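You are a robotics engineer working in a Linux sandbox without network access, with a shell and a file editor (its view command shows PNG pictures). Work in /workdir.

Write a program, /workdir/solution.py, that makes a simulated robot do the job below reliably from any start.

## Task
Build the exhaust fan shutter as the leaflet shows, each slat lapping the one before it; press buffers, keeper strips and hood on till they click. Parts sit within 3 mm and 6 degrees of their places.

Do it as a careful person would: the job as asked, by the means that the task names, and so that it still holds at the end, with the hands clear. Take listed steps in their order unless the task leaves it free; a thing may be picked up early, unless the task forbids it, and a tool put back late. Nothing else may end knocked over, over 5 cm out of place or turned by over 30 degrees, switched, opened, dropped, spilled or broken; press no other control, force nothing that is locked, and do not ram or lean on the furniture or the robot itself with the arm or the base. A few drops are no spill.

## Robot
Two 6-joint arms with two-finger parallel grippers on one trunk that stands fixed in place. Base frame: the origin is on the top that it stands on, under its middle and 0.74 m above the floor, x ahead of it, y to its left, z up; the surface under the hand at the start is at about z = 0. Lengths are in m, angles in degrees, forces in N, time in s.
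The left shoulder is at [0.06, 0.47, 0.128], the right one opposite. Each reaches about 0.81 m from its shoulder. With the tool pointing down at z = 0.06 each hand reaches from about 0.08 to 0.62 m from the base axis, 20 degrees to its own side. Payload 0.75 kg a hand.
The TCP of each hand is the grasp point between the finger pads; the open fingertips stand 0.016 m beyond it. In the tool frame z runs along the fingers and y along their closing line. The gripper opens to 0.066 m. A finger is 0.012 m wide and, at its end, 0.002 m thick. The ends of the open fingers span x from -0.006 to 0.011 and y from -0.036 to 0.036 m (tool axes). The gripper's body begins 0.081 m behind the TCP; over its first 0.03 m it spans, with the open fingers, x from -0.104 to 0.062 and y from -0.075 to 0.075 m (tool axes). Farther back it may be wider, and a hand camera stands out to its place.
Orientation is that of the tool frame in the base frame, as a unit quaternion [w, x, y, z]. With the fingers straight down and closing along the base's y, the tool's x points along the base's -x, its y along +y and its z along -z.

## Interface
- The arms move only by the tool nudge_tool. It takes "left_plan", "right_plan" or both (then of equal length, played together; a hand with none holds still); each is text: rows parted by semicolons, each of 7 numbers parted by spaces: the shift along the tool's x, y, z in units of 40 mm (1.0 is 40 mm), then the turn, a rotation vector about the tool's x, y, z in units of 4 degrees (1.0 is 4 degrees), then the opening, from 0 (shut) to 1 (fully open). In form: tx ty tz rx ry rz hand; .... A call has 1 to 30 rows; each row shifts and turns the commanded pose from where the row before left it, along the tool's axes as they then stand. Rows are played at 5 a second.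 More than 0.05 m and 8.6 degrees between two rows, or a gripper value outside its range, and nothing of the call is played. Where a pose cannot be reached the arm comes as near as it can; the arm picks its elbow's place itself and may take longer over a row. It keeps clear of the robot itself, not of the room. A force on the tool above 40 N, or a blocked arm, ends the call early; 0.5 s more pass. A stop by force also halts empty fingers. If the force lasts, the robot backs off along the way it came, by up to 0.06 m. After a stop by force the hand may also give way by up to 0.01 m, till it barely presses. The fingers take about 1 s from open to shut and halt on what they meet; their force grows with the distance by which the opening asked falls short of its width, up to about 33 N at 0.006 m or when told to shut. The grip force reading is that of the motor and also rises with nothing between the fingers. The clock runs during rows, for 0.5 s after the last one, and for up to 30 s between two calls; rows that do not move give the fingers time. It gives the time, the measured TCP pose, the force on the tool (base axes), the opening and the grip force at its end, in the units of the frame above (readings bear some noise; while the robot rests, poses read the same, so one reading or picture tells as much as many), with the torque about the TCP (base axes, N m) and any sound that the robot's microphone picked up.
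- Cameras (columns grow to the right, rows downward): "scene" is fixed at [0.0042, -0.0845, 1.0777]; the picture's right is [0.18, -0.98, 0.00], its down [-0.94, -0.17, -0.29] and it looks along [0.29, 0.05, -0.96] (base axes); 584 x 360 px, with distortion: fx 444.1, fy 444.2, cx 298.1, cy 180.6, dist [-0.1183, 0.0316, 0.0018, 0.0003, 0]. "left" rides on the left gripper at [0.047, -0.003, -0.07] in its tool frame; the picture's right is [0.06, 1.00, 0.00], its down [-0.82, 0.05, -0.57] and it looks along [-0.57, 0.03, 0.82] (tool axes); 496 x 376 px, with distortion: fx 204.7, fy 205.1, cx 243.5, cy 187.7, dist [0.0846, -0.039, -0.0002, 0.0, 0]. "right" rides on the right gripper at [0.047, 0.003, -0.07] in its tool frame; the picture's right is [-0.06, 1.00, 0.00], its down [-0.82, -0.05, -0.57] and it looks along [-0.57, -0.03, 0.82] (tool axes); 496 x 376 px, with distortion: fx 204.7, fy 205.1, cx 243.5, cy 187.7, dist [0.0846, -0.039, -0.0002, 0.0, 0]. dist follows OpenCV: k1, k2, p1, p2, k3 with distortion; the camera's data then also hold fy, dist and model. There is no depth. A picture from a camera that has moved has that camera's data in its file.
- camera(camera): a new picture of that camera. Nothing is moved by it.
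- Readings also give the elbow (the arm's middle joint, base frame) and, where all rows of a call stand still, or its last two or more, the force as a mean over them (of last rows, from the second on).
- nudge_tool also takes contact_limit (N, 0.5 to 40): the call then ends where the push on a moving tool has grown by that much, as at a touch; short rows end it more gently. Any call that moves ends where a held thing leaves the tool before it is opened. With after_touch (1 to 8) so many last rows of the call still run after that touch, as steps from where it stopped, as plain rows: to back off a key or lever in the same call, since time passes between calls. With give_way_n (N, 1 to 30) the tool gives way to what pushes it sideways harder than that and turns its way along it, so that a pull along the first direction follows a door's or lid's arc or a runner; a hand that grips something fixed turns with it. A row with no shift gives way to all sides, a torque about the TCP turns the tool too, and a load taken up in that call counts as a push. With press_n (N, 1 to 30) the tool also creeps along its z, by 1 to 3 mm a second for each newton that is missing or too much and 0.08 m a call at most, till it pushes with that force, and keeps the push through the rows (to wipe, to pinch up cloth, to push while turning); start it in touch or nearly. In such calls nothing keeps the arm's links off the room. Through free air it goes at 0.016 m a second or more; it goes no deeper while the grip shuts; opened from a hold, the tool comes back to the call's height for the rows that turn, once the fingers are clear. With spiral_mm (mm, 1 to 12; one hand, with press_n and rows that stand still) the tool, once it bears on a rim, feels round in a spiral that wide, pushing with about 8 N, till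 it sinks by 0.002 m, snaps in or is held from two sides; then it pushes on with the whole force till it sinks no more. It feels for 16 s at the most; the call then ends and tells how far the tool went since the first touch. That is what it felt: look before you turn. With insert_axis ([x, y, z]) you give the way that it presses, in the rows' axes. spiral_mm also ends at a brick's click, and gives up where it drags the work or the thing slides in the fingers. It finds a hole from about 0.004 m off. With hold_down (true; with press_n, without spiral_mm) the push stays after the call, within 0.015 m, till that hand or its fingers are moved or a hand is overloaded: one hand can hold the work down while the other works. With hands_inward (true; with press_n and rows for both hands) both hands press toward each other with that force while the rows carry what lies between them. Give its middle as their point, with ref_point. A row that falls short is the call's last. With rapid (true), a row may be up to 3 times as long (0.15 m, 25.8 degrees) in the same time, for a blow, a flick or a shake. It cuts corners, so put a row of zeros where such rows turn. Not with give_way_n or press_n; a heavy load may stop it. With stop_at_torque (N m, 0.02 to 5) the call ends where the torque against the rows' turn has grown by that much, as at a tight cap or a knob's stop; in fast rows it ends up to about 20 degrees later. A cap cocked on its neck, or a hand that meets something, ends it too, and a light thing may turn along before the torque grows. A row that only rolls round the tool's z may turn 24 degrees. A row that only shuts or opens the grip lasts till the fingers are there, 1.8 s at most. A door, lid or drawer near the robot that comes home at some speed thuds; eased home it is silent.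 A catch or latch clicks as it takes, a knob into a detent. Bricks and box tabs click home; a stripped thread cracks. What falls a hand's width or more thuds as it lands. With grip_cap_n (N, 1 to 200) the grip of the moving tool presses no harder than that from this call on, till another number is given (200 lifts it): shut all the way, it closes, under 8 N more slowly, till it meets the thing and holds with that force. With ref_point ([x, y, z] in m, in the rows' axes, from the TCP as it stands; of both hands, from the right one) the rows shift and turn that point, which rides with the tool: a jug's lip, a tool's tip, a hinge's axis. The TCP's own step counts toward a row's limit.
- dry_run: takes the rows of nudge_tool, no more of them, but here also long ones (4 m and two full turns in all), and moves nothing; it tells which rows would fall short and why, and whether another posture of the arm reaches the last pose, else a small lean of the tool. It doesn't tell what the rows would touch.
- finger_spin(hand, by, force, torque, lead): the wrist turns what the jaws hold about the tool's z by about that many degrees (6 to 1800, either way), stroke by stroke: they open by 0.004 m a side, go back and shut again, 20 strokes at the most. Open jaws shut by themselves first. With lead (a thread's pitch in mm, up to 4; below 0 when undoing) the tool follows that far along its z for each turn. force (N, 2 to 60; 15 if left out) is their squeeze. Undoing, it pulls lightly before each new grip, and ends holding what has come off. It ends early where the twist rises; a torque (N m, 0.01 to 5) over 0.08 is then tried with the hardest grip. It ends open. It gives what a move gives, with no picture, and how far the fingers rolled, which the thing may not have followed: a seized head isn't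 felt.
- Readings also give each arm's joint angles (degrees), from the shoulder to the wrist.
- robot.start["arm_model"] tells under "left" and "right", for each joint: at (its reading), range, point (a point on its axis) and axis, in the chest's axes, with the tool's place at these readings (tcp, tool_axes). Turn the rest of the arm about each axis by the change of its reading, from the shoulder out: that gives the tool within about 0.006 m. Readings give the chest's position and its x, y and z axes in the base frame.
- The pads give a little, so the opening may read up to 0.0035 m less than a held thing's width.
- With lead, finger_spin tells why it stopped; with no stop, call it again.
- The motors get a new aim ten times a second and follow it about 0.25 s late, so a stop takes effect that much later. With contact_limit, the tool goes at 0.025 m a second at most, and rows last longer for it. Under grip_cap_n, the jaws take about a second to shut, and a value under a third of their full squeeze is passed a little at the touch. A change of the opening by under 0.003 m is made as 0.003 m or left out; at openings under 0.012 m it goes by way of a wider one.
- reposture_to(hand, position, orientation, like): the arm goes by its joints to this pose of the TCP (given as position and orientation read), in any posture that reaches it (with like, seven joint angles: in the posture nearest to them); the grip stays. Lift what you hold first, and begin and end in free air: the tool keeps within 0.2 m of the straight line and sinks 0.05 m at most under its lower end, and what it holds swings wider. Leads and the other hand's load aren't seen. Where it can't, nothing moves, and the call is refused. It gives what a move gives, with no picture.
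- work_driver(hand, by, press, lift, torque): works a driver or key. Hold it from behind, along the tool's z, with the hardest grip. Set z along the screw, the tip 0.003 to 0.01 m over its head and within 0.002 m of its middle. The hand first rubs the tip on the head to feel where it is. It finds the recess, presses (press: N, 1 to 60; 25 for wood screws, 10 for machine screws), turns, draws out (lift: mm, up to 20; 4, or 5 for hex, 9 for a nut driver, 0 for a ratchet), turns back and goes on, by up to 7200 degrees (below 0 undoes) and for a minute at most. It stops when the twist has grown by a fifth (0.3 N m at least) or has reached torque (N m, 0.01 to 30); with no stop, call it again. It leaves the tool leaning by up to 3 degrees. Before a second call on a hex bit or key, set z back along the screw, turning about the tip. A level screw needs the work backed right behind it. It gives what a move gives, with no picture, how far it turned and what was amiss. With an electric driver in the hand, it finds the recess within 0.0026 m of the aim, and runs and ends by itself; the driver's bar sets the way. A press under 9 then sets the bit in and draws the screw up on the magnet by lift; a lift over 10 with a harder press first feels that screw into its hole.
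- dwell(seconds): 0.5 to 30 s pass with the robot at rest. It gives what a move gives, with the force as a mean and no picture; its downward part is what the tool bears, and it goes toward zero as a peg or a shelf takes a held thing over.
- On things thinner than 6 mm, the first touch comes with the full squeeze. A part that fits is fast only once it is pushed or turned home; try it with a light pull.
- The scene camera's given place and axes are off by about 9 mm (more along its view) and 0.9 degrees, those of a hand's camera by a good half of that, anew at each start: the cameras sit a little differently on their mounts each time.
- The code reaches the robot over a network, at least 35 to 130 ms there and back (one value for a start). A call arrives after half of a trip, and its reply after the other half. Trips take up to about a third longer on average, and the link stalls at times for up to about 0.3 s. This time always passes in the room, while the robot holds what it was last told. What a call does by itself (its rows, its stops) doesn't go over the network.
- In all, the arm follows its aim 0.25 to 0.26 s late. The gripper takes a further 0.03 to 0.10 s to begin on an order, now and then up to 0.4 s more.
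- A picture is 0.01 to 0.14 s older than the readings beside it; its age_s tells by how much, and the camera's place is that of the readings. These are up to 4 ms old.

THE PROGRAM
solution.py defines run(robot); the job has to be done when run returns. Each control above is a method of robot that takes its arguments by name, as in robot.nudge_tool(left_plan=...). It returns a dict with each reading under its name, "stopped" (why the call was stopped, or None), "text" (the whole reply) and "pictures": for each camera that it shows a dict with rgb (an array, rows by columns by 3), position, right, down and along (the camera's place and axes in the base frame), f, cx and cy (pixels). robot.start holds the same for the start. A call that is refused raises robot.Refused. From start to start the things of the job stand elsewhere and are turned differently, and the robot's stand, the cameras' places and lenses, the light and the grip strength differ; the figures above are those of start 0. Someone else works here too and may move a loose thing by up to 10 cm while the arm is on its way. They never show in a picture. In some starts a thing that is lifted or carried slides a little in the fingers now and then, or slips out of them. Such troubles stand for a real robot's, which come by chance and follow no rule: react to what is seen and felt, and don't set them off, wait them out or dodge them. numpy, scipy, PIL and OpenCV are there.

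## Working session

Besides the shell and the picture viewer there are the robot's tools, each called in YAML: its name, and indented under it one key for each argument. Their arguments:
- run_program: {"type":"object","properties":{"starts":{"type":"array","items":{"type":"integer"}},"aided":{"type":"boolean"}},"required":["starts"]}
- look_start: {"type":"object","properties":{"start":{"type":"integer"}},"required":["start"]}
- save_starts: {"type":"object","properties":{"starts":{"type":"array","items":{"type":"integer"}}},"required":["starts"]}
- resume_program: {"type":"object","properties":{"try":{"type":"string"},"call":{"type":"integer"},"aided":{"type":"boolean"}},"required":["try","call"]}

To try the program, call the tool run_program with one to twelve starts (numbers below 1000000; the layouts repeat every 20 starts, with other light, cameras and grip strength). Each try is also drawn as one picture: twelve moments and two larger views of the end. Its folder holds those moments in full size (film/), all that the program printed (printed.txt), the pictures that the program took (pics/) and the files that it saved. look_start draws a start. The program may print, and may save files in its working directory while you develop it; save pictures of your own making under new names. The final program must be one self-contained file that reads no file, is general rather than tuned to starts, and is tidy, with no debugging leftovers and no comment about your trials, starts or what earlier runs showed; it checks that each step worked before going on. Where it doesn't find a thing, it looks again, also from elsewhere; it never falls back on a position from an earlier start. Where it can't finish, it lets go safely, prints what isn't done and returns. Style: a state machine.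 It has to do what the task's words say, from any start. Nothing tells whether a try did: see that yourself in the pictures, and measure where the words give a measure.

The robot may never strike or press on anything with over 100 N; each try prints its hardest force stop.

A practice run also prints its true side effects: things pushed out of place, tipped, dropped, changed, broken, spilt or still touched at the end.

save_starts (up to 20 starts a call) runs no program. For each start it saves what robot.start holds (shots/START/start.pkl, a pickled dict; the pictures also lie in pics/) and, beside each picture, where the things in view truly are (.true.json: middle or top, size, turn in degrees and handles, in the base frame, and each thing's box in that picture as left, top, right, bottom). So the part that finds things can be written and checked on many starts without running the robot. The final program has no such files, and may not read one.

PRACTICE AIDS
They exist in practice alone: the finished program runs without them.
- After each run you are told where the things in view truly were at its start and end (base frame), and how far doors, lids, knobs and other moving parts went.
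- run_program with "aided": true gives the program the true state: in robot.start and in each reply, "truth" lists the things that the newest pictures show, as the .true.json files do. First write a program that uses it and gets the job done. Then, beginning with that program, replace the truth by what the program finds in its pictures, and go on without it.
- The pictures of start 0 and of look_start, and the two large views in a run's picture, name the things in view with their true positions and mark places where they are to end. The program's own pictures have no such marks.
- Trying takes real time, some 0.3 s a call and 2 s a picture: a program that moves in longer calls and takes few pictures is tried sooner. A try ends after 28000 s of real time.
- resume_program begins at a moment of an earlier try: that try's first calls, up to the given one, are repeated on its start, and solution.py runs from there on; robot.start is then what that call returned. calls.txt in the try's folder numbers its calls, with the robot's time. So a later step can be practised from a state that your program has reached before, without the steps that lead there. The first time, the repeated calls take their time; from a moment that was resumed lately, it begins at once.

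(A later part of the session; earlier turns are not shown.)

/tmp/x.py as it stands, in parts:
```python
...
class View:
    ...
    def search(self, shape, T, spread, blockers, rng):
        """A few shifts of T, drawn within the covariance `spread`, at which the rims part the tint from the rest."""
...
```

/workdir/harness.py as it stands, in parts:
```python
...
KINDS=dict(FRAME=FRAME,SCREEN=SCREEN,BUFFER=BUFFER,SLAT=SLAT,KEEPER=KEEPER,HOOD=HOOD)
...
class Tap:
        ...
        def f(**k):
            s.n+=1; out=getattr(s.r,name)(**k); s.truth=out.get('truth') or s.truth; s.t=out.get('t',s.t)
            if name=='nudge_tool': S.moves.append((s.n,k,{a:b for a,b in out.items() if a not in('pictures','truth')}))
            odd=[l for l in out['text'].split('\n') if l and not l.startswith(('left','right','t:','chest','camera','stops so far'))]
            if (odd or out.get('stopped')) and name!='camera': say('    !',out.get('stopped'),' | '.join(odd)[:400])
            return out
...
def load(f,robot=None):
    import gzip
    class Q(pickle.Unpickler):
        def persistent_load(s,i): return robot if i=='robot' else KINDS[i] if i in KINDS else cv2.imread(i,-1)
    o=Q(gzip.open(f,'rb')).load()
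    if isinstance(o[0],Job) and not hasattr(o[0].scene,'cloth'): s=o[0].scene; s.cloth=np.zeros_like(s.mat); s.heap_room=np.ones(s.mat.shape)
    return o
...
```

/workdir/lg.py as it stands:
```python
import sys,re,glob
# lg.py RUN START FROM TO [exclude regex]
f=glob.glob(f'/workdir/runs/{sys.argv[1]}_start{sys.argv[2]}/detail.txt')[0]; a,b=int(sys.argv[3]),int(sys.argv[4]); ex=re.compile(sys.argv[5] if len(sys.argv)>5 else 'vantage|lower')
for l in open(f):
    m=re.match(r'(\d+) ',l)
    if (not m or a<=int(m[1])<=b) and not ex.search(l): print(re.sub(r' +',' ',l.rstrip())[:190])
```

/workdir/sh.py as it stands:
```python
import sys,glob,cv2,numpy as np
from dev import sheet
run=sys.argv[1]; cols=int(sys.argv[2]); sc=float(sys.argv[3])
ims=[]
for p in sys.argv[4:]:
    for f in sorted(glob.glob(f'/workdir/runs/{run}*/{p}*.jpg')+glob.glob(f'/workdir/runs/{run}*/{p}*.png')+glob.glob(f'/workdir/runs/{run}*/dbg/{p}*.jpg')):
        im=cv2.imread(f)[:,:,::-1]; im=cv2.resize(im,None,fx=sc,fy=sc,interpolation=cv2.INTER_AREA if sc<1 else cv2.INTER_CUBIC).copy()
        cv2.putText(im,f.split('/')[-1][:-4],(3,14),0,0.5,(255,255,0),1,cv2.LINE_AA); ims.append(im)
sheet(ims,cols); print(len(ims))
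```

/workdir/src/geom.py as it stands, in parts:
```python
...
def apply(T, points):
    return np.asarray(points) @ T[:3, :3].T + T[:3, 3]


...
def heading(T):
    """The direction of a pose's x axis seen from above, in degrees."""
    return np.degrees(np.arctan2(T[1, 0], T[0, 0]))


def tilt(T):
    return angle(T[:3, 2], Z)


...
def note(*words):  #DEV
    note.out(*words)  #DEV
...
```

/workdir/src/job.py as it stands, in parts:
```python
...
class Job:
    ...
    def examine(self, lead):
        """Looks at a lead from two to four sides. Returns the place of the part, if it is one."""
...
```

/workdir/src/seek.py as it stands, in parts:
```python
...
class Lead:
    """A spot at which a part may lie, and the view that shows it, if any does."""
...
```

```bash
cd /workdir; cat t26.py
```

```text
from harness import *
import glob,time,re,sys
class Out(BaseException): pass
def case(run,ck):
    job,_=load(ck); job.overview=None; n0=int(ck.split('/')[-1][:4])
    nxt=[int(f.split('/')[-1][:4]) for f in sorted(glob.glob(f'runs/{run}/ck/*.pkl')) if int(f.split('/')[-1][:4])>n0]
    fs=[f for f in sorted(glob.glob(f'runs/{run}/dbg/*examine.pkl')) if n0<int(f.split('/')[-1][:4])<=(nxt[0] if nxt else 9999)]
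    if not fs: return
    L=[load(f) for f in fs]; views=[l[0] for l in L]; fit=L[-1][1][1]; kind=L[0][1][0]
    if kind is not job.kind: return
    for v in views: v.stance.body=[h for h in job.hands if h.side==v.stance.body.side][0]
    T=L[0][0].camera@L[0][1][1].T; m=apply(T,kind.middle)
    old=L[-1][0].camera@fit.T
    print('==',run,n0,kind.name,len(views),'old',np.round(apply(old,kind.middle)*1e3),round(heading(old)),round(tilt(old)),round(worth(fit),2))
    def look(*a,**k):
        if not views: raise Out
        return views.pop(0)
    job.look_at=look; job.find_hole=lambda h,p:p
    t0=time.process_time()
    try: p=job.examine(Lead(kind,np.r_[m[:2]+0.005,0.012],heading(T)+(0 if kind is not BUFFER else -heading(T))))
    except Out: print('   wants more')
    print('   %.1fs'%(time.process_time()-t0))
old=note.out
note.out=lambda *w: None if str(w[0]).strip()=='sight' else old(*w)
for run in sys.argv[1:]:
    for ck in sorted(glob.glob(f'runs/{run}/ck/*_find.pkl')): case(run,ck)
```

```bash
cd /workdir; cat > t26.py <<'E'
from harness import *
import glob,time,re,sys
class Out(BaseException): pass
WANT=KINDS[sys.argv[1]]
def case(run,ck):
    job,_=load(ck); job.overview=None; n0=int(ck.split('/')[-1][:4])
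    if job.kind is not WANT: return
    nxt=[int(f.split('/')[-1][:4]) for f in sorted(glob.glob(f'runs/{run}/ck/*.pkl')) if int(f.split('/')[-1][:4])>n0]
    fs=[f for f in sorted(glob.glob(f'runs/{run}/dbg/*examine.pkl')) if n0<int(f.split('/')[-1][:4])<=(nxt[0] if nxt else 9999)]
    if not fs: return
    L=[load(f) for f in fs]; views=[l[0] for l in L]; kind,T=L[0][1][:2]
    for v in views: v.stance.body=[h for h in job.hands if h.side==v.stance.body.side][0]
    m=apply(T,kind.middle); old=L[-1][1][1]
    print('==',run,n0,kind.name,len(views),'old',np.round(apply(old,kind.middle)*1e3),round(heading(old)),round(tilt(old),1))
    def look(*a,**k):
        if not views: raise Out
        return views.pop(0)
    job.look_at=look; job.find_hole=lambda h,p:p
    t0=time.process_time()
    try:
        p=job.examine(Lead(kind,np.r_[m[:2]+0.005,0.012],heading(T)+(0 if kind is not BUFFER else -heading(T))))
        print('   ->',p and (np.round(p.T[:3,3]*1e3),round(heading(p.T)),round(tilt(p.T),1)),'%.1fs'%(time.process_time()-t0))
    except Out: print('   wants more')
old=note.out
note.out=lambda *w: None if str(w[0]).strip()=='sight' else old(*w)
for run in sys.argv[2:]:
    for ck in sorted(glob.glob(f'runs/{run}/ck/*_find.pkl')): case(run,ck)
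E
python t26.py FRAME $(cd runs; ls -d 037*) 2>&1 | cut -c1-150
```

```text
== 037_start109 22 frame 2 old [335.  73.  22.] -163 0.0
   examine frame 0.572 108 0.917 [92, 92, 88, 67, 53, 51] at [326, 78, 22] -164 0
   examine frame 0.637 18 0.925 [93, 92, 92, 92, 68, 53, 51] at [334, 73, 23] -163 1
   -> (array([338.,  71.,   0.]), -161, np.float64(0.0)) 9.4s
== 037_start109 78 frame 2 old [274.  46.  22.] -179 0.0
   examine frame 0.571 90 0.903 [91, 91, 91, 65, 49, 49] at [274, 46, 22] -179 0
   examine frame 0.635 0 0.927 [92, 92, 92, 92, 67, 50, 49] at [274, 46, 22] -179 0
   -> (array([274.,  46.,   0.]), -179, np.float64(0.0)) 7.4s
== 037_start112 22 frame 2 old [333.  26.  22.] -97 0.0
   examine frame 0.566 174 0.888 [89, 89, 89, 70, 53, 52] at [335, 27, 22] -97 0
   examine frame 0.615 174 0.879 [88, 88, 88, 88, 70, 54, 54] at [335, 27, 22] -97 0
   -> (array([334.,  27.,  -0.]), -97, np.float64(0.0)) 8.8s
== 037_start112 76 frame 2 old [272.  47.  22.] -179 0.0
   examine frame 0.602 0 0.868 [87, 87, 87, 67, 52, 49] at [272, 46, 22] -179 0
   examine frame 0.627 0 0.891 [88, 88, 88, 88, 67, 50, 48] at [272, 46, 22] -179 0
   -> (array([272.,  47.,  -0.]), -179, np.float64(0.0)) 7.8s
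== 037_start115 22 frame 2 old [344.  88.  22.] -85 0.0
   examine frame 0.626 96 0.912 [92, 92, 89, 72, 54, 53] at [346, 92, 22] -84 0
   examine frame 0.61 90 0.924 [92, 92, 92, 89, 72, 53, 51] at [338, 90, 22] -85 0
   -> (array([334.,  83.,   0.]), -90, np.float64(0.0)) 9.2s
== 037_start115 71 frame 2 old [259.  91.  22.] -90 0.0
   examine frame 0.617 0 0.935 [94, 93, 93, 72, 51, 50] at [258, 91, 21] -90 0
   examine frame 0.635 90 0.93 [93, 93, 93, 93, 70, 51, 48] at [259, 91, 22] -90 0
   -> (array([259.,  90.,  -0.]), -91, np.float64(0.0)) 7.6s
== 037_start115 127 frame 2 old [275.  44.  22.] -180 0.0
   examine frame 0.596 90 0.927 [93, 93, 93, 73, 52, 50] at [275, 45, 22] -180 0
   examine frame 0.651 0 0.921 [92, 92, 92, 92, 71, 51, 50] at [275, 44, 22] -180 0
   -> (array([275.,  44.,  -0.]), -180, np.float64(0.0)) 7.6s
== 037_start200 22 frame 2 old [339.  94.  22.] -86 0.0
   examine frame 0.634 96 0.929 [93, 93, 90, 74, 52, 51] at [336, 96, 22] -87 0
   examine frame 0.628 96 0.932 [94, 94, 93, 90, 73, 55, 52] at [339, 94, 22] -86 0
   -> (array([344.,  91.,   0.]), -86, np.float64(0.0)) 9.7s
== 037_start200 76 frame 2 old [275.  55.  22.] -174 0.0
   examine frame 0.574 96 0.904 [90, 90, 90, 67, 48, 48] at [275, 55, 22] -174 0
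   examine frame 0.621 6 0.952 [93, 93, 93, 93, 69, 50, 49] at [275, 55, 22] -174 0
   -> (array([275.,  55.,  -0.]), -174, np.float64(0.0)) 7.5s
== 037_start203 22 frame 2 old [256.  72.  22.] 24 0.0
   examine frame 0.569 24 0.93 [93, 93, 93, 73, 55, 51] at [256, 72, 22] 24 1
   examine frame 0.626 24 0.933 [93, 93, 93, 89, 71, 54, 52] at [253, 75, 22] 24 0
   -> (array([257.,  74.,  -0.]), 22, np.float64(0.0)) 9.5s
== 037_start203 77 frame 2 old [272.  47.  22.] -179 0.0
   examine frame 0.626 90 0.961 [97, 97, 97, 76, 56, 54] at [273, 47, 22] -179 0
   examine frame 0.634 0 0.942 [96, 96, 96, 95, 73, 55, 50] at [273, 47, 22] -179 0
   -> (array([273.,  47.,  -0.]), -179, np.float64(0.0)) 7.1s
== 037_start204 22 frame 2 old [253.  69.  22.] -89 0.0
   examine frame 0.589 90 0.906 [91, 91, 87, 72, 54, 54] at [248, 69, 22] -90 0
   examine frame 0.678 90 0.924 [92, 92, 92, 88, 70, 52, 50] at [251, 70, 22] -89 0
   -> (array([258.,  75.,   0.]), -89, np.float64(0.0)) 9.8s
== 037_start204 75 frame 2 old [275.  60.  22.] -180 0.0
   examine frame 0.624 90 0.905 [90, 90, 90, 70, 53, 49] at [275, 60, 22] -180 0
   examine frame 0.66 0 0.924 [92, 91, 91, 91, 69, 52, 51] at [275, 60, 22] -180 0
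   -> (array([275.,  60.,  -0.]), -180, np.float64(0.0)) 7.6s
== 037_start214 22 frame 2 old [283.  33.  22.] -90 0.0
   examine frame 0.569 90 0.911 [92, 92, 88, 67, 52, 51] at [283, 35, 22] -90 0
   examine frame 0.558 174 0.897 [91, 91, 91, 87, 67, 53, 53] at [281, 29, 22] -90 0
   -> (array([279.,  26.,   0.]), -89, np.float64(0.0)) 10.8s
== 037_start214 77 frame 3 old [276.  44.  23.] -179 0.1
   examine frame 0.563 90 0.729 [82, 73, 73, 59, 53, 52] at [275, 43, 27] -179 2
   examine frame 0.63 0 0.852 [87, 87, 78, 78, 64, 51, 51] at [275, 44, 27] -179 2
   -> (array([276.,  45.,   5.]), -179, np.float64(2.5)) 8.1s
== 037_start217 22 frame 2 old [311.  58.  22.] 96 0.0
   examine frame 0.643 96 0.865 [87, 87, 84, 67, 53, 48] at [314, 60, 22] 96 0
   examine frame 0.623 96 0.901 [89, 89, 89, 86, 69, 52, 48] at [311, 58, 22] 96 0
   -> (array([302.,  54.,  -0.]), 94, np.float64(0.0)) 9.4s
== 037_start217 75 frame 2 old [275.  45.  22.] 179 0.0
   examine frame 0.591 90 0.843 [85, 85, 85, 64, 43, 42] at [274, 45, 21] 179 0
   examine frame 0.687 0 0.877 [86, 86, 86, 86, 65, 46, 44] at [275, 45, 22] 179 0
   -> (array([274.,  45.,  -0.]), 179, np.float64(0.0)) 7.7s
```

```bash
cd /workdir; python lg.py 037 112 118 140 'settle|vantage|lower|leads' | cut -c1-150; echo; python lg.py 037 203 680 705 'settle|vantage|leads' | cut -c1-150; echo;  python lg.py 037 203 815 845 'settle|vantage|leads|lower' | cut -c1-150
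```

```text
121 held W0.85 m0.88 w0.79 c0.83 s0.1 n495 [-0.1 0.1 -0. -0.1 -0. 0. ]
121 sight frame W0.86 m0.89 w0.72 c0.96 s0.6 n140 [ 0.4 -0.3 0.1 -0.1 -0.1 -0.1]
121 off [[1.8, 0.6, 20.3], [1.5, 0.9, 20.4]]
130 held W0.82 m0.87 w0.79 c0.75 s1.4 n504 [ 0.5 -0.4 -0.7 -2.8 -2.6 -0.3]
130 sight frame W0.55 m0.77 w0.15 c0.56 s1.5 n104 [-0.6 0.1 -0.2 0.2 0.3 0.1]
130 sight frame W0.55 m0.77 w0.14 c0.56 s1.5 n104 [-0.6 0.1 -0.2 0.2 0.3 0.1]
130 PRINT insect screen, insert: the frame is not where it was
130 STATE recover insect screen 0 t=267.3 real=424
132 STATE route insect screen 0 t=275.8 real=438
132 route 0 12.4
132 STATE insert insect screen 0 t=275.8 real=438
134 held W0.87 m0.89 w0.83 c0.89 s0.4 n496 [ 0.2 0.3 0.1 1. -0.1 0.1]
134 sight frame W0.94 m0.93 w0.89 c1.00 s0.7 n66 [-0.2 -0.1 0.2 -0.1 0.1 0.3]
134 off [[-2.3, 52.9, 57.9], [-1.0, 51.6, 56.4]]

685 held W0.84 m0.87 w0.73 c0.91 s0.1 n298 [ 0. -0. -0. 0. -0.1 -0.1]
685 sight frame W0.55 m0.59 w0.41 c0.75 s3.5 n43 [-2.5 -1.6 -0.1 -0. 0.2 0.9]
685 sight frame W0.73 m0.71 w0.56 c0.93 s0.6 n12 [-1.9 -3.6 -0. 0. 0. 2.7]
685 sight frame W0.74 m0.82 w0.71 c0.61 s1.4 n43 [-1.9 -1.6 -0.5 -0. 0.2 1.7]
685 off [[-4.0, 2.3, 9.6], [-4.0, 1.0, 10.1]]
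692 held W0.87 m0.89 w0.79 c0.92 s0.5 n297 [ 0. 0. -0.1 0. -0.4 -0.2]
692 sight frame W0.70 m0.78 w0.55 c0.82 s3.2 n33 [-1.2 -1.7 -1.2 -0. -0.1 1.1]
692 off [[0.1, -0.4, 11.7], [0.1, 0.9, 11.8]]
693 lower 8.87 [ 0.07 0.3 8.86 2.13 0.12 -0.03] F [-1.7 4.3 1.1]
694 lower 7.49 [ 0.14 -0.72 7.44 2.19 0.23 -0.15] F [-2.7 6.3 1.9]
695 lower 7.27 [ 0.27 -1.09 7.26 2. 0.12 -0.14] F [-0.1 2. 7.7]
696 held W0.87 m0.90 w0.79 c0.90 s0.6 n302 [-0.1 0.1 0.5 0.2 1.3 -0.3]
696 sight frame W0.63 m0.74 w0.35 c0.69 s1.7 n22 [-1. -1.2 1.1 -0. 0.1 0.6]
696 sight frame W0.64 m0.64 w0.50 c0.78 s0.3 n20 [ 0.3 -1.9 -0.1 -0. -0. 1.5]
696 sight frame W0.77 m0.76 w0.58 c1.00 s1.0 n31 [-2.8 -5. 0.4 -0. -0.1 1.7]
696 sight frame W0.78 m0.87 w0.75 c0.65 s0.1 n22 [ 0. 0.2 0. 0. 0. -0.5]
696 off [[27.4, 3.8, 8.7], [27.5, 1.0, 6.7]]
696 PRINT hood, insert: a pose is out of reach
696 STATE recover hood 10 t=1147.1 real=2002
698 STATE route hood 10 t=1159.8 real=2040
698 route inf 12
698 STATE set_down hood 10 t=1159.8 real=2040
698 parking 1.12 [[-1. 0. 0. 0.27] [ 0. 1. 0. 0.18] [ 0. 0. -1. 0.02] [ 0. 0. 0. 1. ]]
702 lower 14.2 [-0.68 -1.01 14.24 -0.43 -0.16 -0. ] F [ 0.7 0.8 -0.3]
703 lower 11.2 [-0.78 0.15 11.23 0.04 -0.14 0.21] F [ 0.4 0.4 -0.2]
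704 lower 8.81 [-0.7 0.16 8.82 0.23 -0.1 0.19] F [ 0.7 0.2 -0.1]
705 lower 6.81 [ 0.17 0.03 6.82 0.24 -0.22 0.08] F [-0.6 0. 0.6]

819 held W0.91 m0.93 w0.81 c0.98 s0.2 n291 [-0. 0. 0.1 -0. -0.2 -0. ]
819 sight frame W0.77 m0.76 w0.57 c1.00 s1.1 n48 [ 0. 0.3 -0.2 0.1 -0.2 -0. ]
819 off [[-0.2, -0.4, 10.3], [-0.2, -0.4, 9.5]]
822 held W0.92 m0.94 w0.83 c0.98 s0.2 n291 [ 0. 0. 0.2 -0.1 -0.3 0.1]
822 sight frame W0.67 m0.66 w0.40 c1.00 s2.3 n38 [-2.8 1.5 0.7 0.1 -0.3 1.2]
822 sight frame W0.69 m0.71 w0.37 c1.00 s2.2 n37 [-2.9 1.7 1.6 0.1 -0.1 1.3]
822 off [[-2.5, 0.0, 9.3], [-2.5, 0.9, 9.3]]
831 held W0.92 m0.92 w0.88 c0.98 s0.4 n298 [ 0. 0. 0. -0.2 -0.4 -0. ]
831 sight frame W0.48 m0.50 w0.11 c1.00 s4.1 n63 [-0.4 -3.6 0.9 -0.1 -0.2 0.4]
831 sight frame W0.59 m0.60 w0.20 c1.00 s1.9 n63 [-0.6 -3.9 1. -0.1 -0.2 0.6]
831 PRINT hood, insert: the frame is not where it was
831 STATE recover hood 10 t=1369.3 real=2463
833 STATE set_down hood 10 t=1380.8 real=2475
833 parking 1.44 [[-1. 0. 0. 0.22] [ 0. 1. 0. 0.18] [ 0. 0. -1. 0.02] [ 0. 0. 0. 1. ]]
```

```bash
cd /workdir; python lg.py 037 203 655 686 'settle|vantage|leads|lower' | cut -c1-150; python lg.py 037 203 705 1000 'settle|vantage|leads|lower|sight|held|examine|press' | cut -c1-150;  ls runs/037_start203/dbg | grep jpg | awk -F_ '$1>=670 && $1<=696' | tr '\n' ' '
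```

```text
658 held W0.86 m0.89 w0.77 c0.90 s0.3 n300 [-0.1 -0. -0.1 -0.2 0.1 -0.2]
658 sight frame W0.83 m0.95 w0.93 c0.74 s5.0 n33 [ 3.4 -0.1 2.1 -0.1 -0. -0.2]
658 off [[0.7, -0.0, 12.6], [0.7, 0.1, 12.9]]
665 held W0.88 m0.89 w0.82 c0.92 s0.1 n299 [-0. 0. 0. -0. -0.1 -0. ]
665 sight frame W0.89 m0.96 w0.94 c0.70 s1.2 n38 [-0.6 0.1 0.4 0. 0.2 -0.1]
665 off [[-0.1, -0.4, 9.5], [-0.1, -0.2, 10.6]]
669 held W0.86 m0.88 w0.77 c0.92 s0.0 n301 [ 0. -0. 0. -0. 0.1 -0. ]
669 sight frame W0.82 m0.86 w0.75 c0.82 s1.6 n22 [ 0.5 -1.8 0.5 -0. 0. 1.9]
669 off [[2.8, -1.9, 9.8], [2.9, 1.0, 10.7]]
678 held W0.86 m0.88 w0.76 c0.91 s0.7 n297 [ 0.1 0.1 -0.1 0.2 -0.7 0. ]
678 sight frame W0.66 m0.73 w0.54 c0.83 s4.3 n39 [-0.2 -1.9 1.8 -0.1 0.1 1.3]
678 sight frame W0.62 m0.71 w0.36 c0.74 s2.0 n70 [-3.2 -0.4 1.5 0. 0.1 -0.1]
678 sight frame W0.69 m0.72 w0.53 c0.78 s0.4 n22 [ 3.9 -0.8 -0. -0. -0. 1. ]
678 off [[-0.1, -0.7, 9.1], [-0.1, -0.1, 9.8]]
685 held W0.84 m0.87 w0.73 c0.91 s0.1 n298 [ 0. -0. -0. 0. -0.1 -0.1]
685 sight frame W0.55 m0.59 w0.41 c0.75 s3.5 n43 [-2.5 -1.6 -0.1 -0. 0.2 0.9]
685 sight frame W0.73 m0.71 w0.56 c0.93 s0.6 n12 [-1.9 -3.6 -0. 0. 0. 2.7]
685 sight frame W0.74 m0.82 w0.71 c0.61 s1.4 n43 [-1.9 -1.6 -0.5 -0. 0.2 1.7]
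685 off [[-4.0, 2.3, 9.6], [-4.0, 1.0, 10.1]]
712 STATE find hood 10 t=1185.8 real=2085
715 changes [(0.33, [0.29, 0.17], np.float64(0.0)), (0.49, [0.29, 0.155], np.float64(168.0))]
718 check [[-109.1, -225.3, -33.6], [70.7, -230.1, -33.7]] 0.453 False
718 STATE pick hood 10 t=1205.9 real=2118
718 pick left 0.532 1 0.024 0 0 0 0.013
732 grip 16.9 18.1
734 STATE route hood 10 t=1230.6 real=2150
734 route 0.547 12.1
734 STATE insert hood 10 t=1230.6 real=2150
737 off [[-4.0, -31.7, 35.6], [-4.0, -31.9, 35.6]]
745 off [[0.6, 5.3, 11.1], [0.6, 5.5, 11.7]]
752 off [[0.5, -2.8, 9.7], [0.5, -2.4, 11.7]]
759 off [[-0.1, -1.8, 11.3], [-0.1, -2.1, 11.0]]
764 off [[-1.2, 6.7, 9.3], [-1.2, 6.5, 9.6]]
770 off [[0.2, -4.0, 10.9], [0.2, -4.1, 10.9]]
777 off [[-2.0, -1.6, 12.6], [-2.0, -1.6, 13.3]]
784 off [[0.7, -0.3, 14.1], [0.7, 0.1, 13.9]]
796 off [[-0.3, 4.8, 2.5], [-0.3, 4.4, 3.3]]
804 off [[1.8, 1.8, 9.1], [1.8, 1.6, 11.3]]
806 off [[0.9, 1.1, 10.0], [0.9, 1.2, 10.5]]
810 off [[-1.9, 2.6, 6.7], [-1.8, -1.7, 8.8]]
819 off [[-0.2, -0.4, 10.3], [-0.2, -0.4, 9.5]]
822 off [[-2.5, 0.0, 9.3], [-2.5, 0.9, 9.3]]
831 PRINT hood, insert: the frame is not where it was
831 STATE recover hood 10 t=1369.3 real=2463
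833 STATE set_down hood 10 t=1380.8 real=2475
833 parking 1.44 [[-1. 0. 0. 0.22] [ 0. 1. 0. 0.18] [ 0. 0. -1. 0.02] [ 0. 0. 0. 1. ]]
847 STATE find hood 10 t=1401.4 real=2499
850 changes [(0.34, [0.242, 0.164], np.float64(0.0)), (0.33, [0.284, 0.107], np.float64(0.0))]
853 check [[30.8, -219.6, -33.9], [30.8, -218.6, -33.5]] 1.98 False
853 STATE pick hood 10 t=1421.6 real=2526
853 pick left 0.43 1 0.024 0 0 0 0.013
867 grip 16.9 18.2
869 STATE route hood 10 t=1444.0 real=2553
869 route 0.638 12.2
869 STATE insert hood 10 t=1444.0 real=2553
871 off [[-2.5, -33.7, 34.5], [-2.5, -33.5, 33.2]]
875 off [[0.6, -1.1, 10.3], [0.6, -0.7, 11.1]]
882 off [[-0.7, -0.6, 9.9], [-0.7, -0.4, 11.8]]
889 off [[0.3, -1.3, 10.4], [0.3, -1.4, 11.5]]
897 off [[-0.3, 5.7, 5.2], [-0.3, 4.8, 3.0]]
905 off [[0.7, -2.5, 10.9], [0.7, -1.6, 13.3]]
912 off [[0.6, -1.6, 13.4], [0.6, -1.5, 12.5]]
919 off [[-0.1, 1.0, 17.6], [0.0, 0.0, 13.5]]
923 slid W0.83 m0.82 w0.72 c0.97 s0.8 n172 [-3.1 -0.8 0.1 -0.6 3.9 0.1]
923 off [[-1.1, 1.2, 16.2], [-0.9, 0.9, 10.5]]
926 slid W0.88 m0.88 w0.83 c0.97 s1.3 n156 [-3.8 2.2 -1.8 3.3 4.1 -0. ]
926 off [[9.4, 0.7, 17.7], [9.6, 1.7, 11.4]]
933 off [[-0.0, 1.3, 18.2], [-0.0, 1.2, 17.3]]
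940 off [[0.2, 1.4, 18.9], [0.2, 1.3, 17.8]]
946 slid W0.86 m0.87 w0.77 c0.95 s1.0 n173 [-0.4 -0. -1.3 -0.4 -1.3 -0.2]
946 off [[0.6, 1.5, 11.5], [0.6, 1.9, 12.8]]
955 off [[-0.5, -3.2, 15.9], [-0.5, -2.4, 17.8]]
962 off [[-1.0, -1.1, 19.1], [-1.0, -0.7, 18.8]]
971 off [[-4.2, 0.3, 8.3], [-4.1, 0.7, 12.1]]
977 off [[-0.3, -1.7, 16.8], [-0.3, -1.3, 17.2]]
983 off [[0.3, -0.5, 16.9], [0.3, -0.8, 17.1]]
992 off [[1.0, 0.3, 2.9], [1.0, 0.5, 4.1]]
992 STATE release hood 10 t=1577.1 real=2872
995 ! None heard: snap
998 STATE check hood 10 t=1587.8 real=2902
1000 seated W0.90 m0.89 w0.84 c1.00 s0.5 n218 [-0.2 0.4 0.2 0.3 -0.1 0.3]
1000 check [[0.0, 0.0, 0.0], [0.0, 0.0, 0.0]] 0 True
1000 STATE next_part hood 11 t=1590.3 real=2906
0678_218_held.jpg 0678_219_sight.jpg 0678_220_sight.jpg 0678_221_sight.jpg 0685_222_held.jpg 0685_223_sight.jpg 0685_224_sight.jpg 0685_225_sight.jpg 0692_226_held.jpg 0692_227_sight.jpg 0696_228_held.jpg 0696_229_sight.jpg 0696_230_sight.jpg 0696_231_sight.jpg 0696_232_sight.jpg 
```

```bash
cd /workdir; python lg.py 037 203 630 658 'settle|vantage|leads|lower' | cut -c1-150; python sh.py 037_start203 3 0.62 0650*sight 0658*sight 0669*sight 0745*sight 0764*sight 0875*sight 0889*sight 0897*sight 0992*sight
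```

```text
632 grip 36 37.5
634 held W0.94 m0.95 w0.87 c0.99 s0.6 n145 [ 0.6 1.8 4.1 -14.5 0.5 0.6]
634 STATE route hood 10 t=1046.6 real=1758
634 route inf 8.78
634 STATE hand_over hood 10 t=1046.6 real=1758
634 meeting 0.851 (array([[-0.94, 0.35, -0. , 0.32], [-0.22, -0.58, 0.79, -0.16], [ 0.28, 0.74, 0.62, 0.13], [ 0. , 0. , 0. , 1. ]]), array([[-1. , 0.
636 held W0.81 m0.84 w0.59 c0.99 s0.7 n145 [ 0.1 0.6 -0.3 0.2 -0.1 -0. ]
640 sight hood W0.89 m0.91 w0.80 c0.94 s0.6 n282 [ 1.5 -0.8 1.2 -0.1 0.5 -0.5]
643 grip 16.9 18
647 held W0.79 m0.87 w0.73 c0.69 s0.5 n300 [-0.3 0.7 0.4 0.3 0.4 -0.2]
647 STATE route hood 10 t=1075.3 real=1804
647 route 0.916 12
647 STATE insert hood 10 t=1075.3 real=1804
649 held W0.86 m0.87 w0.77 c0.91 s0.1 n299 [ 0. 0.1 0.1 0.1 0.1 -0.1]
649 sight frame W0.82 m0.83 w0.65 c1.00 s1.6 n78 [ 0.1 -0.6 -0.2 -0.1 0. 0.5]
649 off [[-0.6, -28.7, 38.6], [-0.6, -28.2, 38.7]]
658 held W0.86 m0.89 w0.77 c0.90 s0.3 n300 [-0.1 -0. -0.1 -0.2 0.1 -0.2]
658 sight frame W0.83 m0.95 w0.93 c0.74 s5.0 n33 [ 3.4 -0.1 2.1 -0.1 -0. -0.2]
658 off [[0.7, -0.0, 12.6], [0.7, 0.1, 12.9]]
9
```

View /workdir/v/m.png

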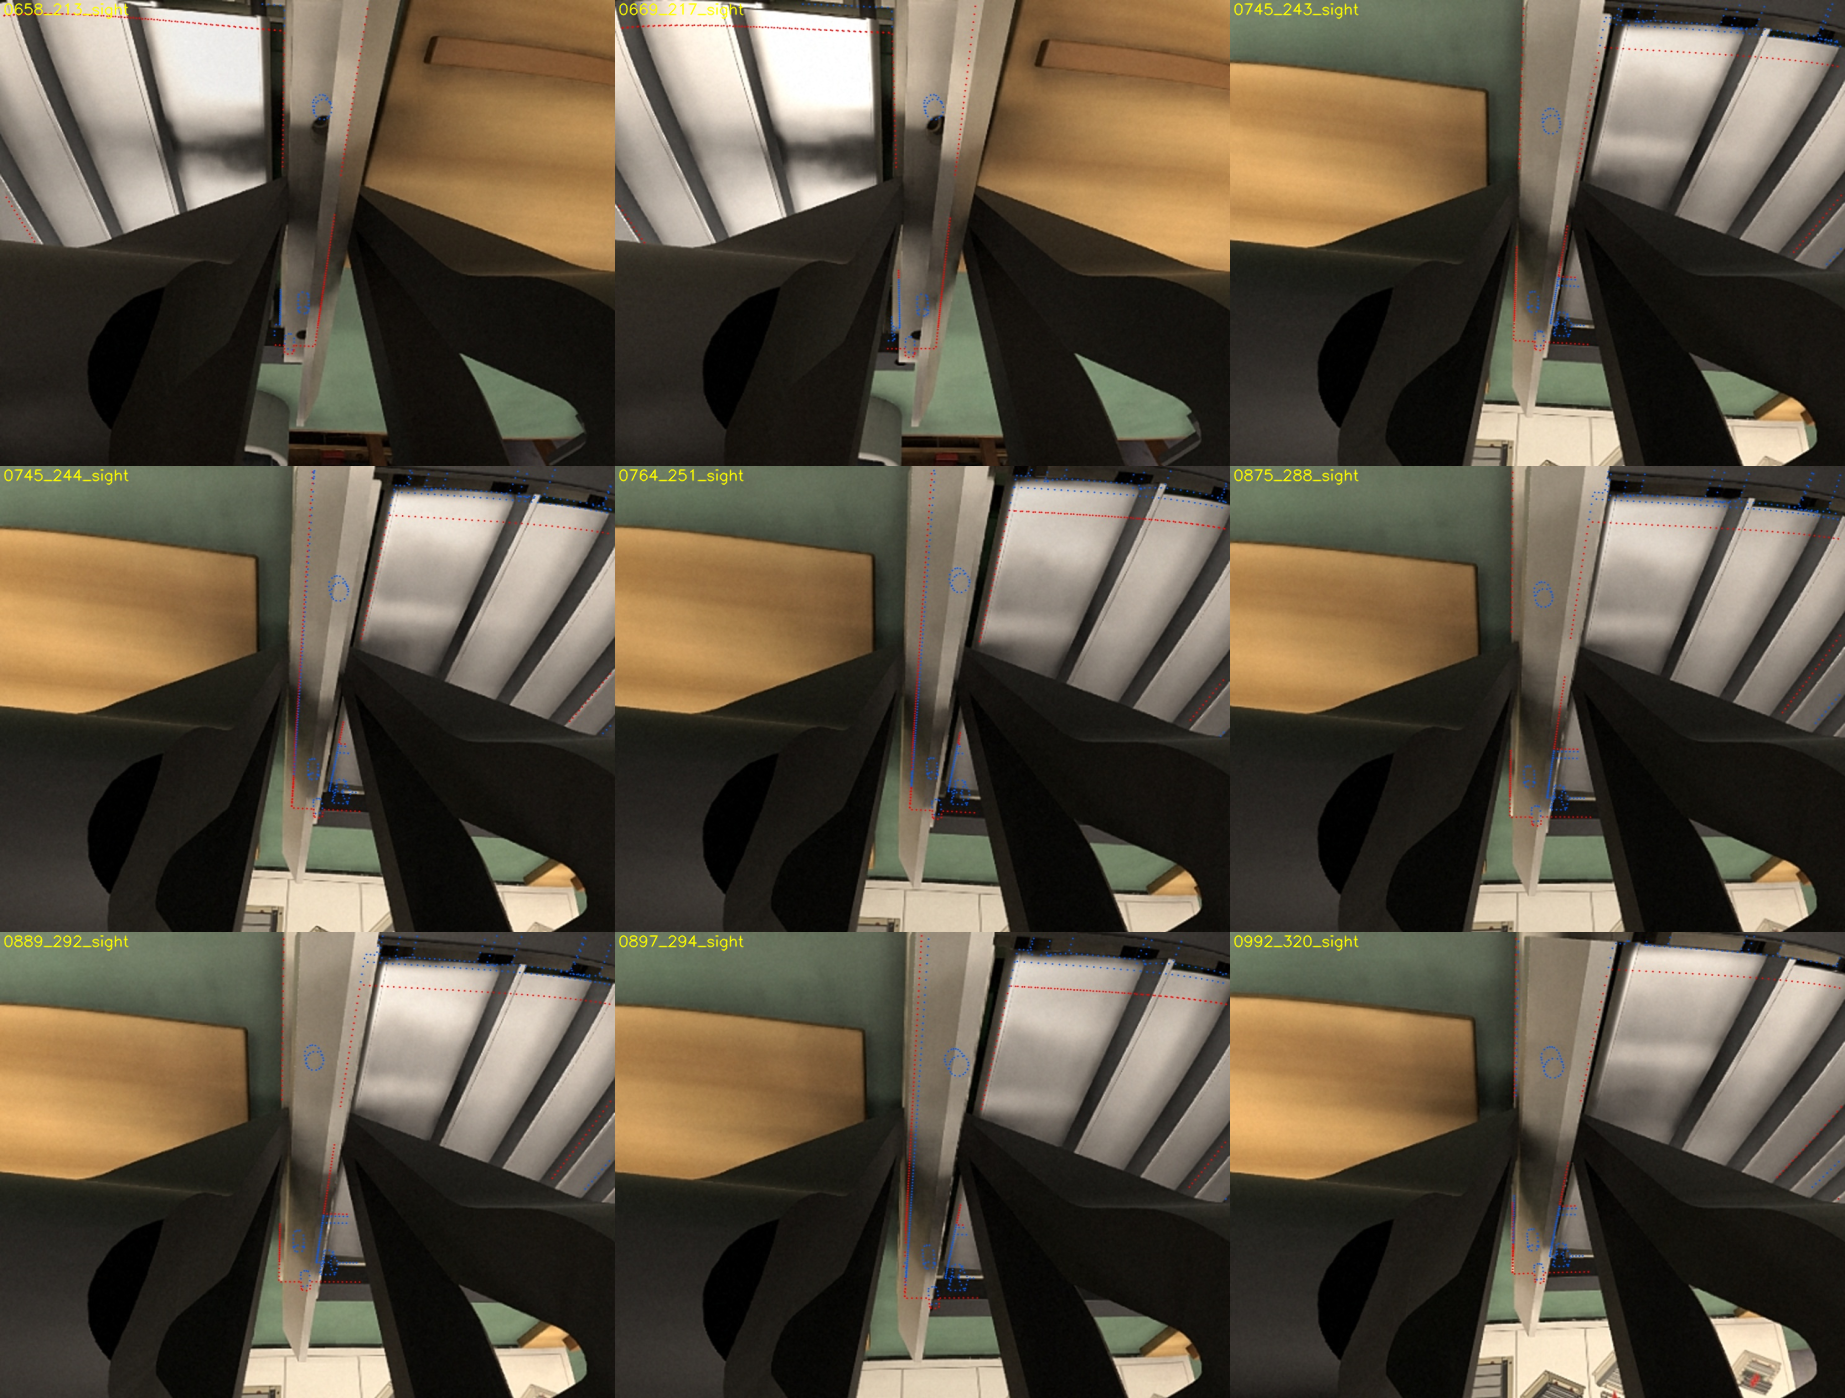

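```bash
cd /workdir; cat > t54.py <<'E'
import re,glob,sys,collections
import numpy as np
rows=collections.defaultdict(list)
for f in sorted(glob.glob('runs/0[23][0-9]_*/detail.txt')):
    run=f.split('/')[1]
    if int(run[:3])<26: continue
    cur=None
    for l in open(f):
        m=re.match(r'(\d+) STATE (\w+) (.*) (\d+) t=',l)
        if m:
            if cur: rows[cur['k']].append((run,cur['n0'],cur['offs'],int(np.median(cur['n'] or [0])),round(float(np.median(cur['w'] or [0])),2),m[2]))
            cur=dict(k=(int(m[4]),m[3]),n0=int(m[1]),offs=0,n=[],w=[]) if m[2]=='insert' else None
        elif cur:
            if ' off ' in l: cur['offs']+=1
            m=re.search(r'sight frame W([\d.]+).* n(\d+)',l)
            if m: cur['w'].append(float(m[1])); cur['n'].append(int(m[2]))
for k in sorted(rows):
    r=rows[k]; print(k,len(r),'looks',[x[2] if x[5]=='release' else -x[2] for x in r],'n',int(np.median([x[3] for x in r])),min(x[3] for x in r),'W',np.median([x[4] for x in r]))
for k in sorted(rows):
    if k[1]=='hood' and k[0]==10:
        for x in rows[k]: print(x)
E
python t54.py
```

```text
(0, 'insect screen') 39 looks [6, 0, 0, 0, 0, 0, 0, 6, 5, 4, 4, 4, 6, 4, 6, 5, 4, 8, 6, 0, 4, 0, 4, 5, 0, 9, 0, 4, 0, 4, 4, -3, 4, 5, 5, 7, 4, 4, 4] n 109 0 W 0.88
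(1, 'buffer') 31 looks [3, 3, 4, 3, 3, -15, 3, 5, 0, 3, 3, 6, 3, 5, 7, 5, 3, 6, 0, 5, 0, 3, 3, 14, 4, 3, 3, 4, 6, 3, 3] n 167 0 W 0.88
(2, 'buffer') 29 looks [4, 3, 3, 6, 5, 7, 3, 6, 4, 3, 3, 3, 6, 0, 3, 5, 3, 0, 3, 0, 4, 5, 3, 4, 3, 3, 3, 4, 5] n 214 0 W 0.89
(3, 'slat') 28 looks [3, 3, 0, 3, 3, 3, 3, 3, 3, 3, 3, 3, 3, 3, 0, 3, 3, 0, 5, 0, 3, 3, 3, 3, 3, 3, 3, 3] n 183 0 W 0.86
(4, 'slat') 28 looks [3, 3, 3, 3, 3, 3, 3, 3, 3, 3, 3, 3, 0, 3, 3, 0, 3, 0, 3, 0, 3, 3, 3, 3, 3, 3, 3, 3] n 228 0 W 0.89
(5, 'slat') 26 looks [3, 3, 3, 5, 3, 3, 3, 3, 3, 4, 3, 3, 3, 0, 3, 3, 4, 0, 3, 3, 3, 4, 3, 3, 3, 3] n 263 0 W 0.91
(6, 'slat') 27 looks [3, 3, 3, 4, 3, 3, 4, 3, 3, 3, 5, 3, 3, 0, 3, 0, 3, 0, 6, 3, 3, 3, 3, 3, 3, 3, 3] n 286 0 W 0.87
(7, 'slat') 28 looks [5, 3, 4, 3, 4, 0, 0, -15, -16, 3, 3, 3, 3, 3, 3, 3, 4, 0, 0, 3, 0, 5, 3, 3, 3, 3, 4, 3] n 233 0 W 0.865
(8, 'keeper strip') 22 looks [4, 3, 3, 5, 3, 5, 5, 4, 3, 4, 3, 0, 6, 0, 5, 3, 5, 3, 4, 3, 5, 4] n 104 0 W 0.835
(9, 'keeper strip') 28 looks [3, 4, 4, 0, 3, 0, 7, 3, 3, 3, 5, 3, 4, 0, 3, 6, 0, 3, 3, 0, 4, 5, 3, 0, 5, 8, 6, 4] n 92 0 W 0.855
(10, 'hood') 20 looks [3, 3, 5, 7, 3, 3, 13, 4, 3, 3, 5, 3, 3, 5, 3, 5, -8, -14, 19, 7] n 62 33 W 0.915
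('026_start14', 554, 3, 40, 0.96, 'release')
('026_start17', 679, 3, 73, 0.91, 'release')
('026_start4', 840, 5, 77, 0.92, 'release')
('029_start2', 756, 7, 90, 0.9, 'release')
('029_start3', 610, 3, 70, 0.83, 'release')
('029_start5', 568, 3, 78, 0.88, 'release')
('029_start6', 717, 13, 50, 0.81, 'release')
('029_start7', 564, 4, 88, 0.94, 'release')
('029_start8', 636, 3, 37, 0.92, 'release')
('030_start0', 838, 3, 50, 0.93, 'release')
('030_start10', 1161, 5, 97, 0.93, 'release')
('030_start16', 961, 3, 89, 0.87, 'release')
('037_start109', 667, 3, 35, 0.94, 'release')
('037_start112', 615, 5, 73, 0.93, 'release')
('037_start115', 647, 3, 49, 0.94, 'release')
('037_start200', 605, 5, 45, 0.95, 'release')
('037_start203', 647, 8, 33, 0.73, 'recover')
('037_start203', 734, 14, 57, 0.72, 'recover')
('037_start203', 869, 19, 67, 0.86, 'release')
('037_start217', 583, 7, 47, 0.91, 'release')
```

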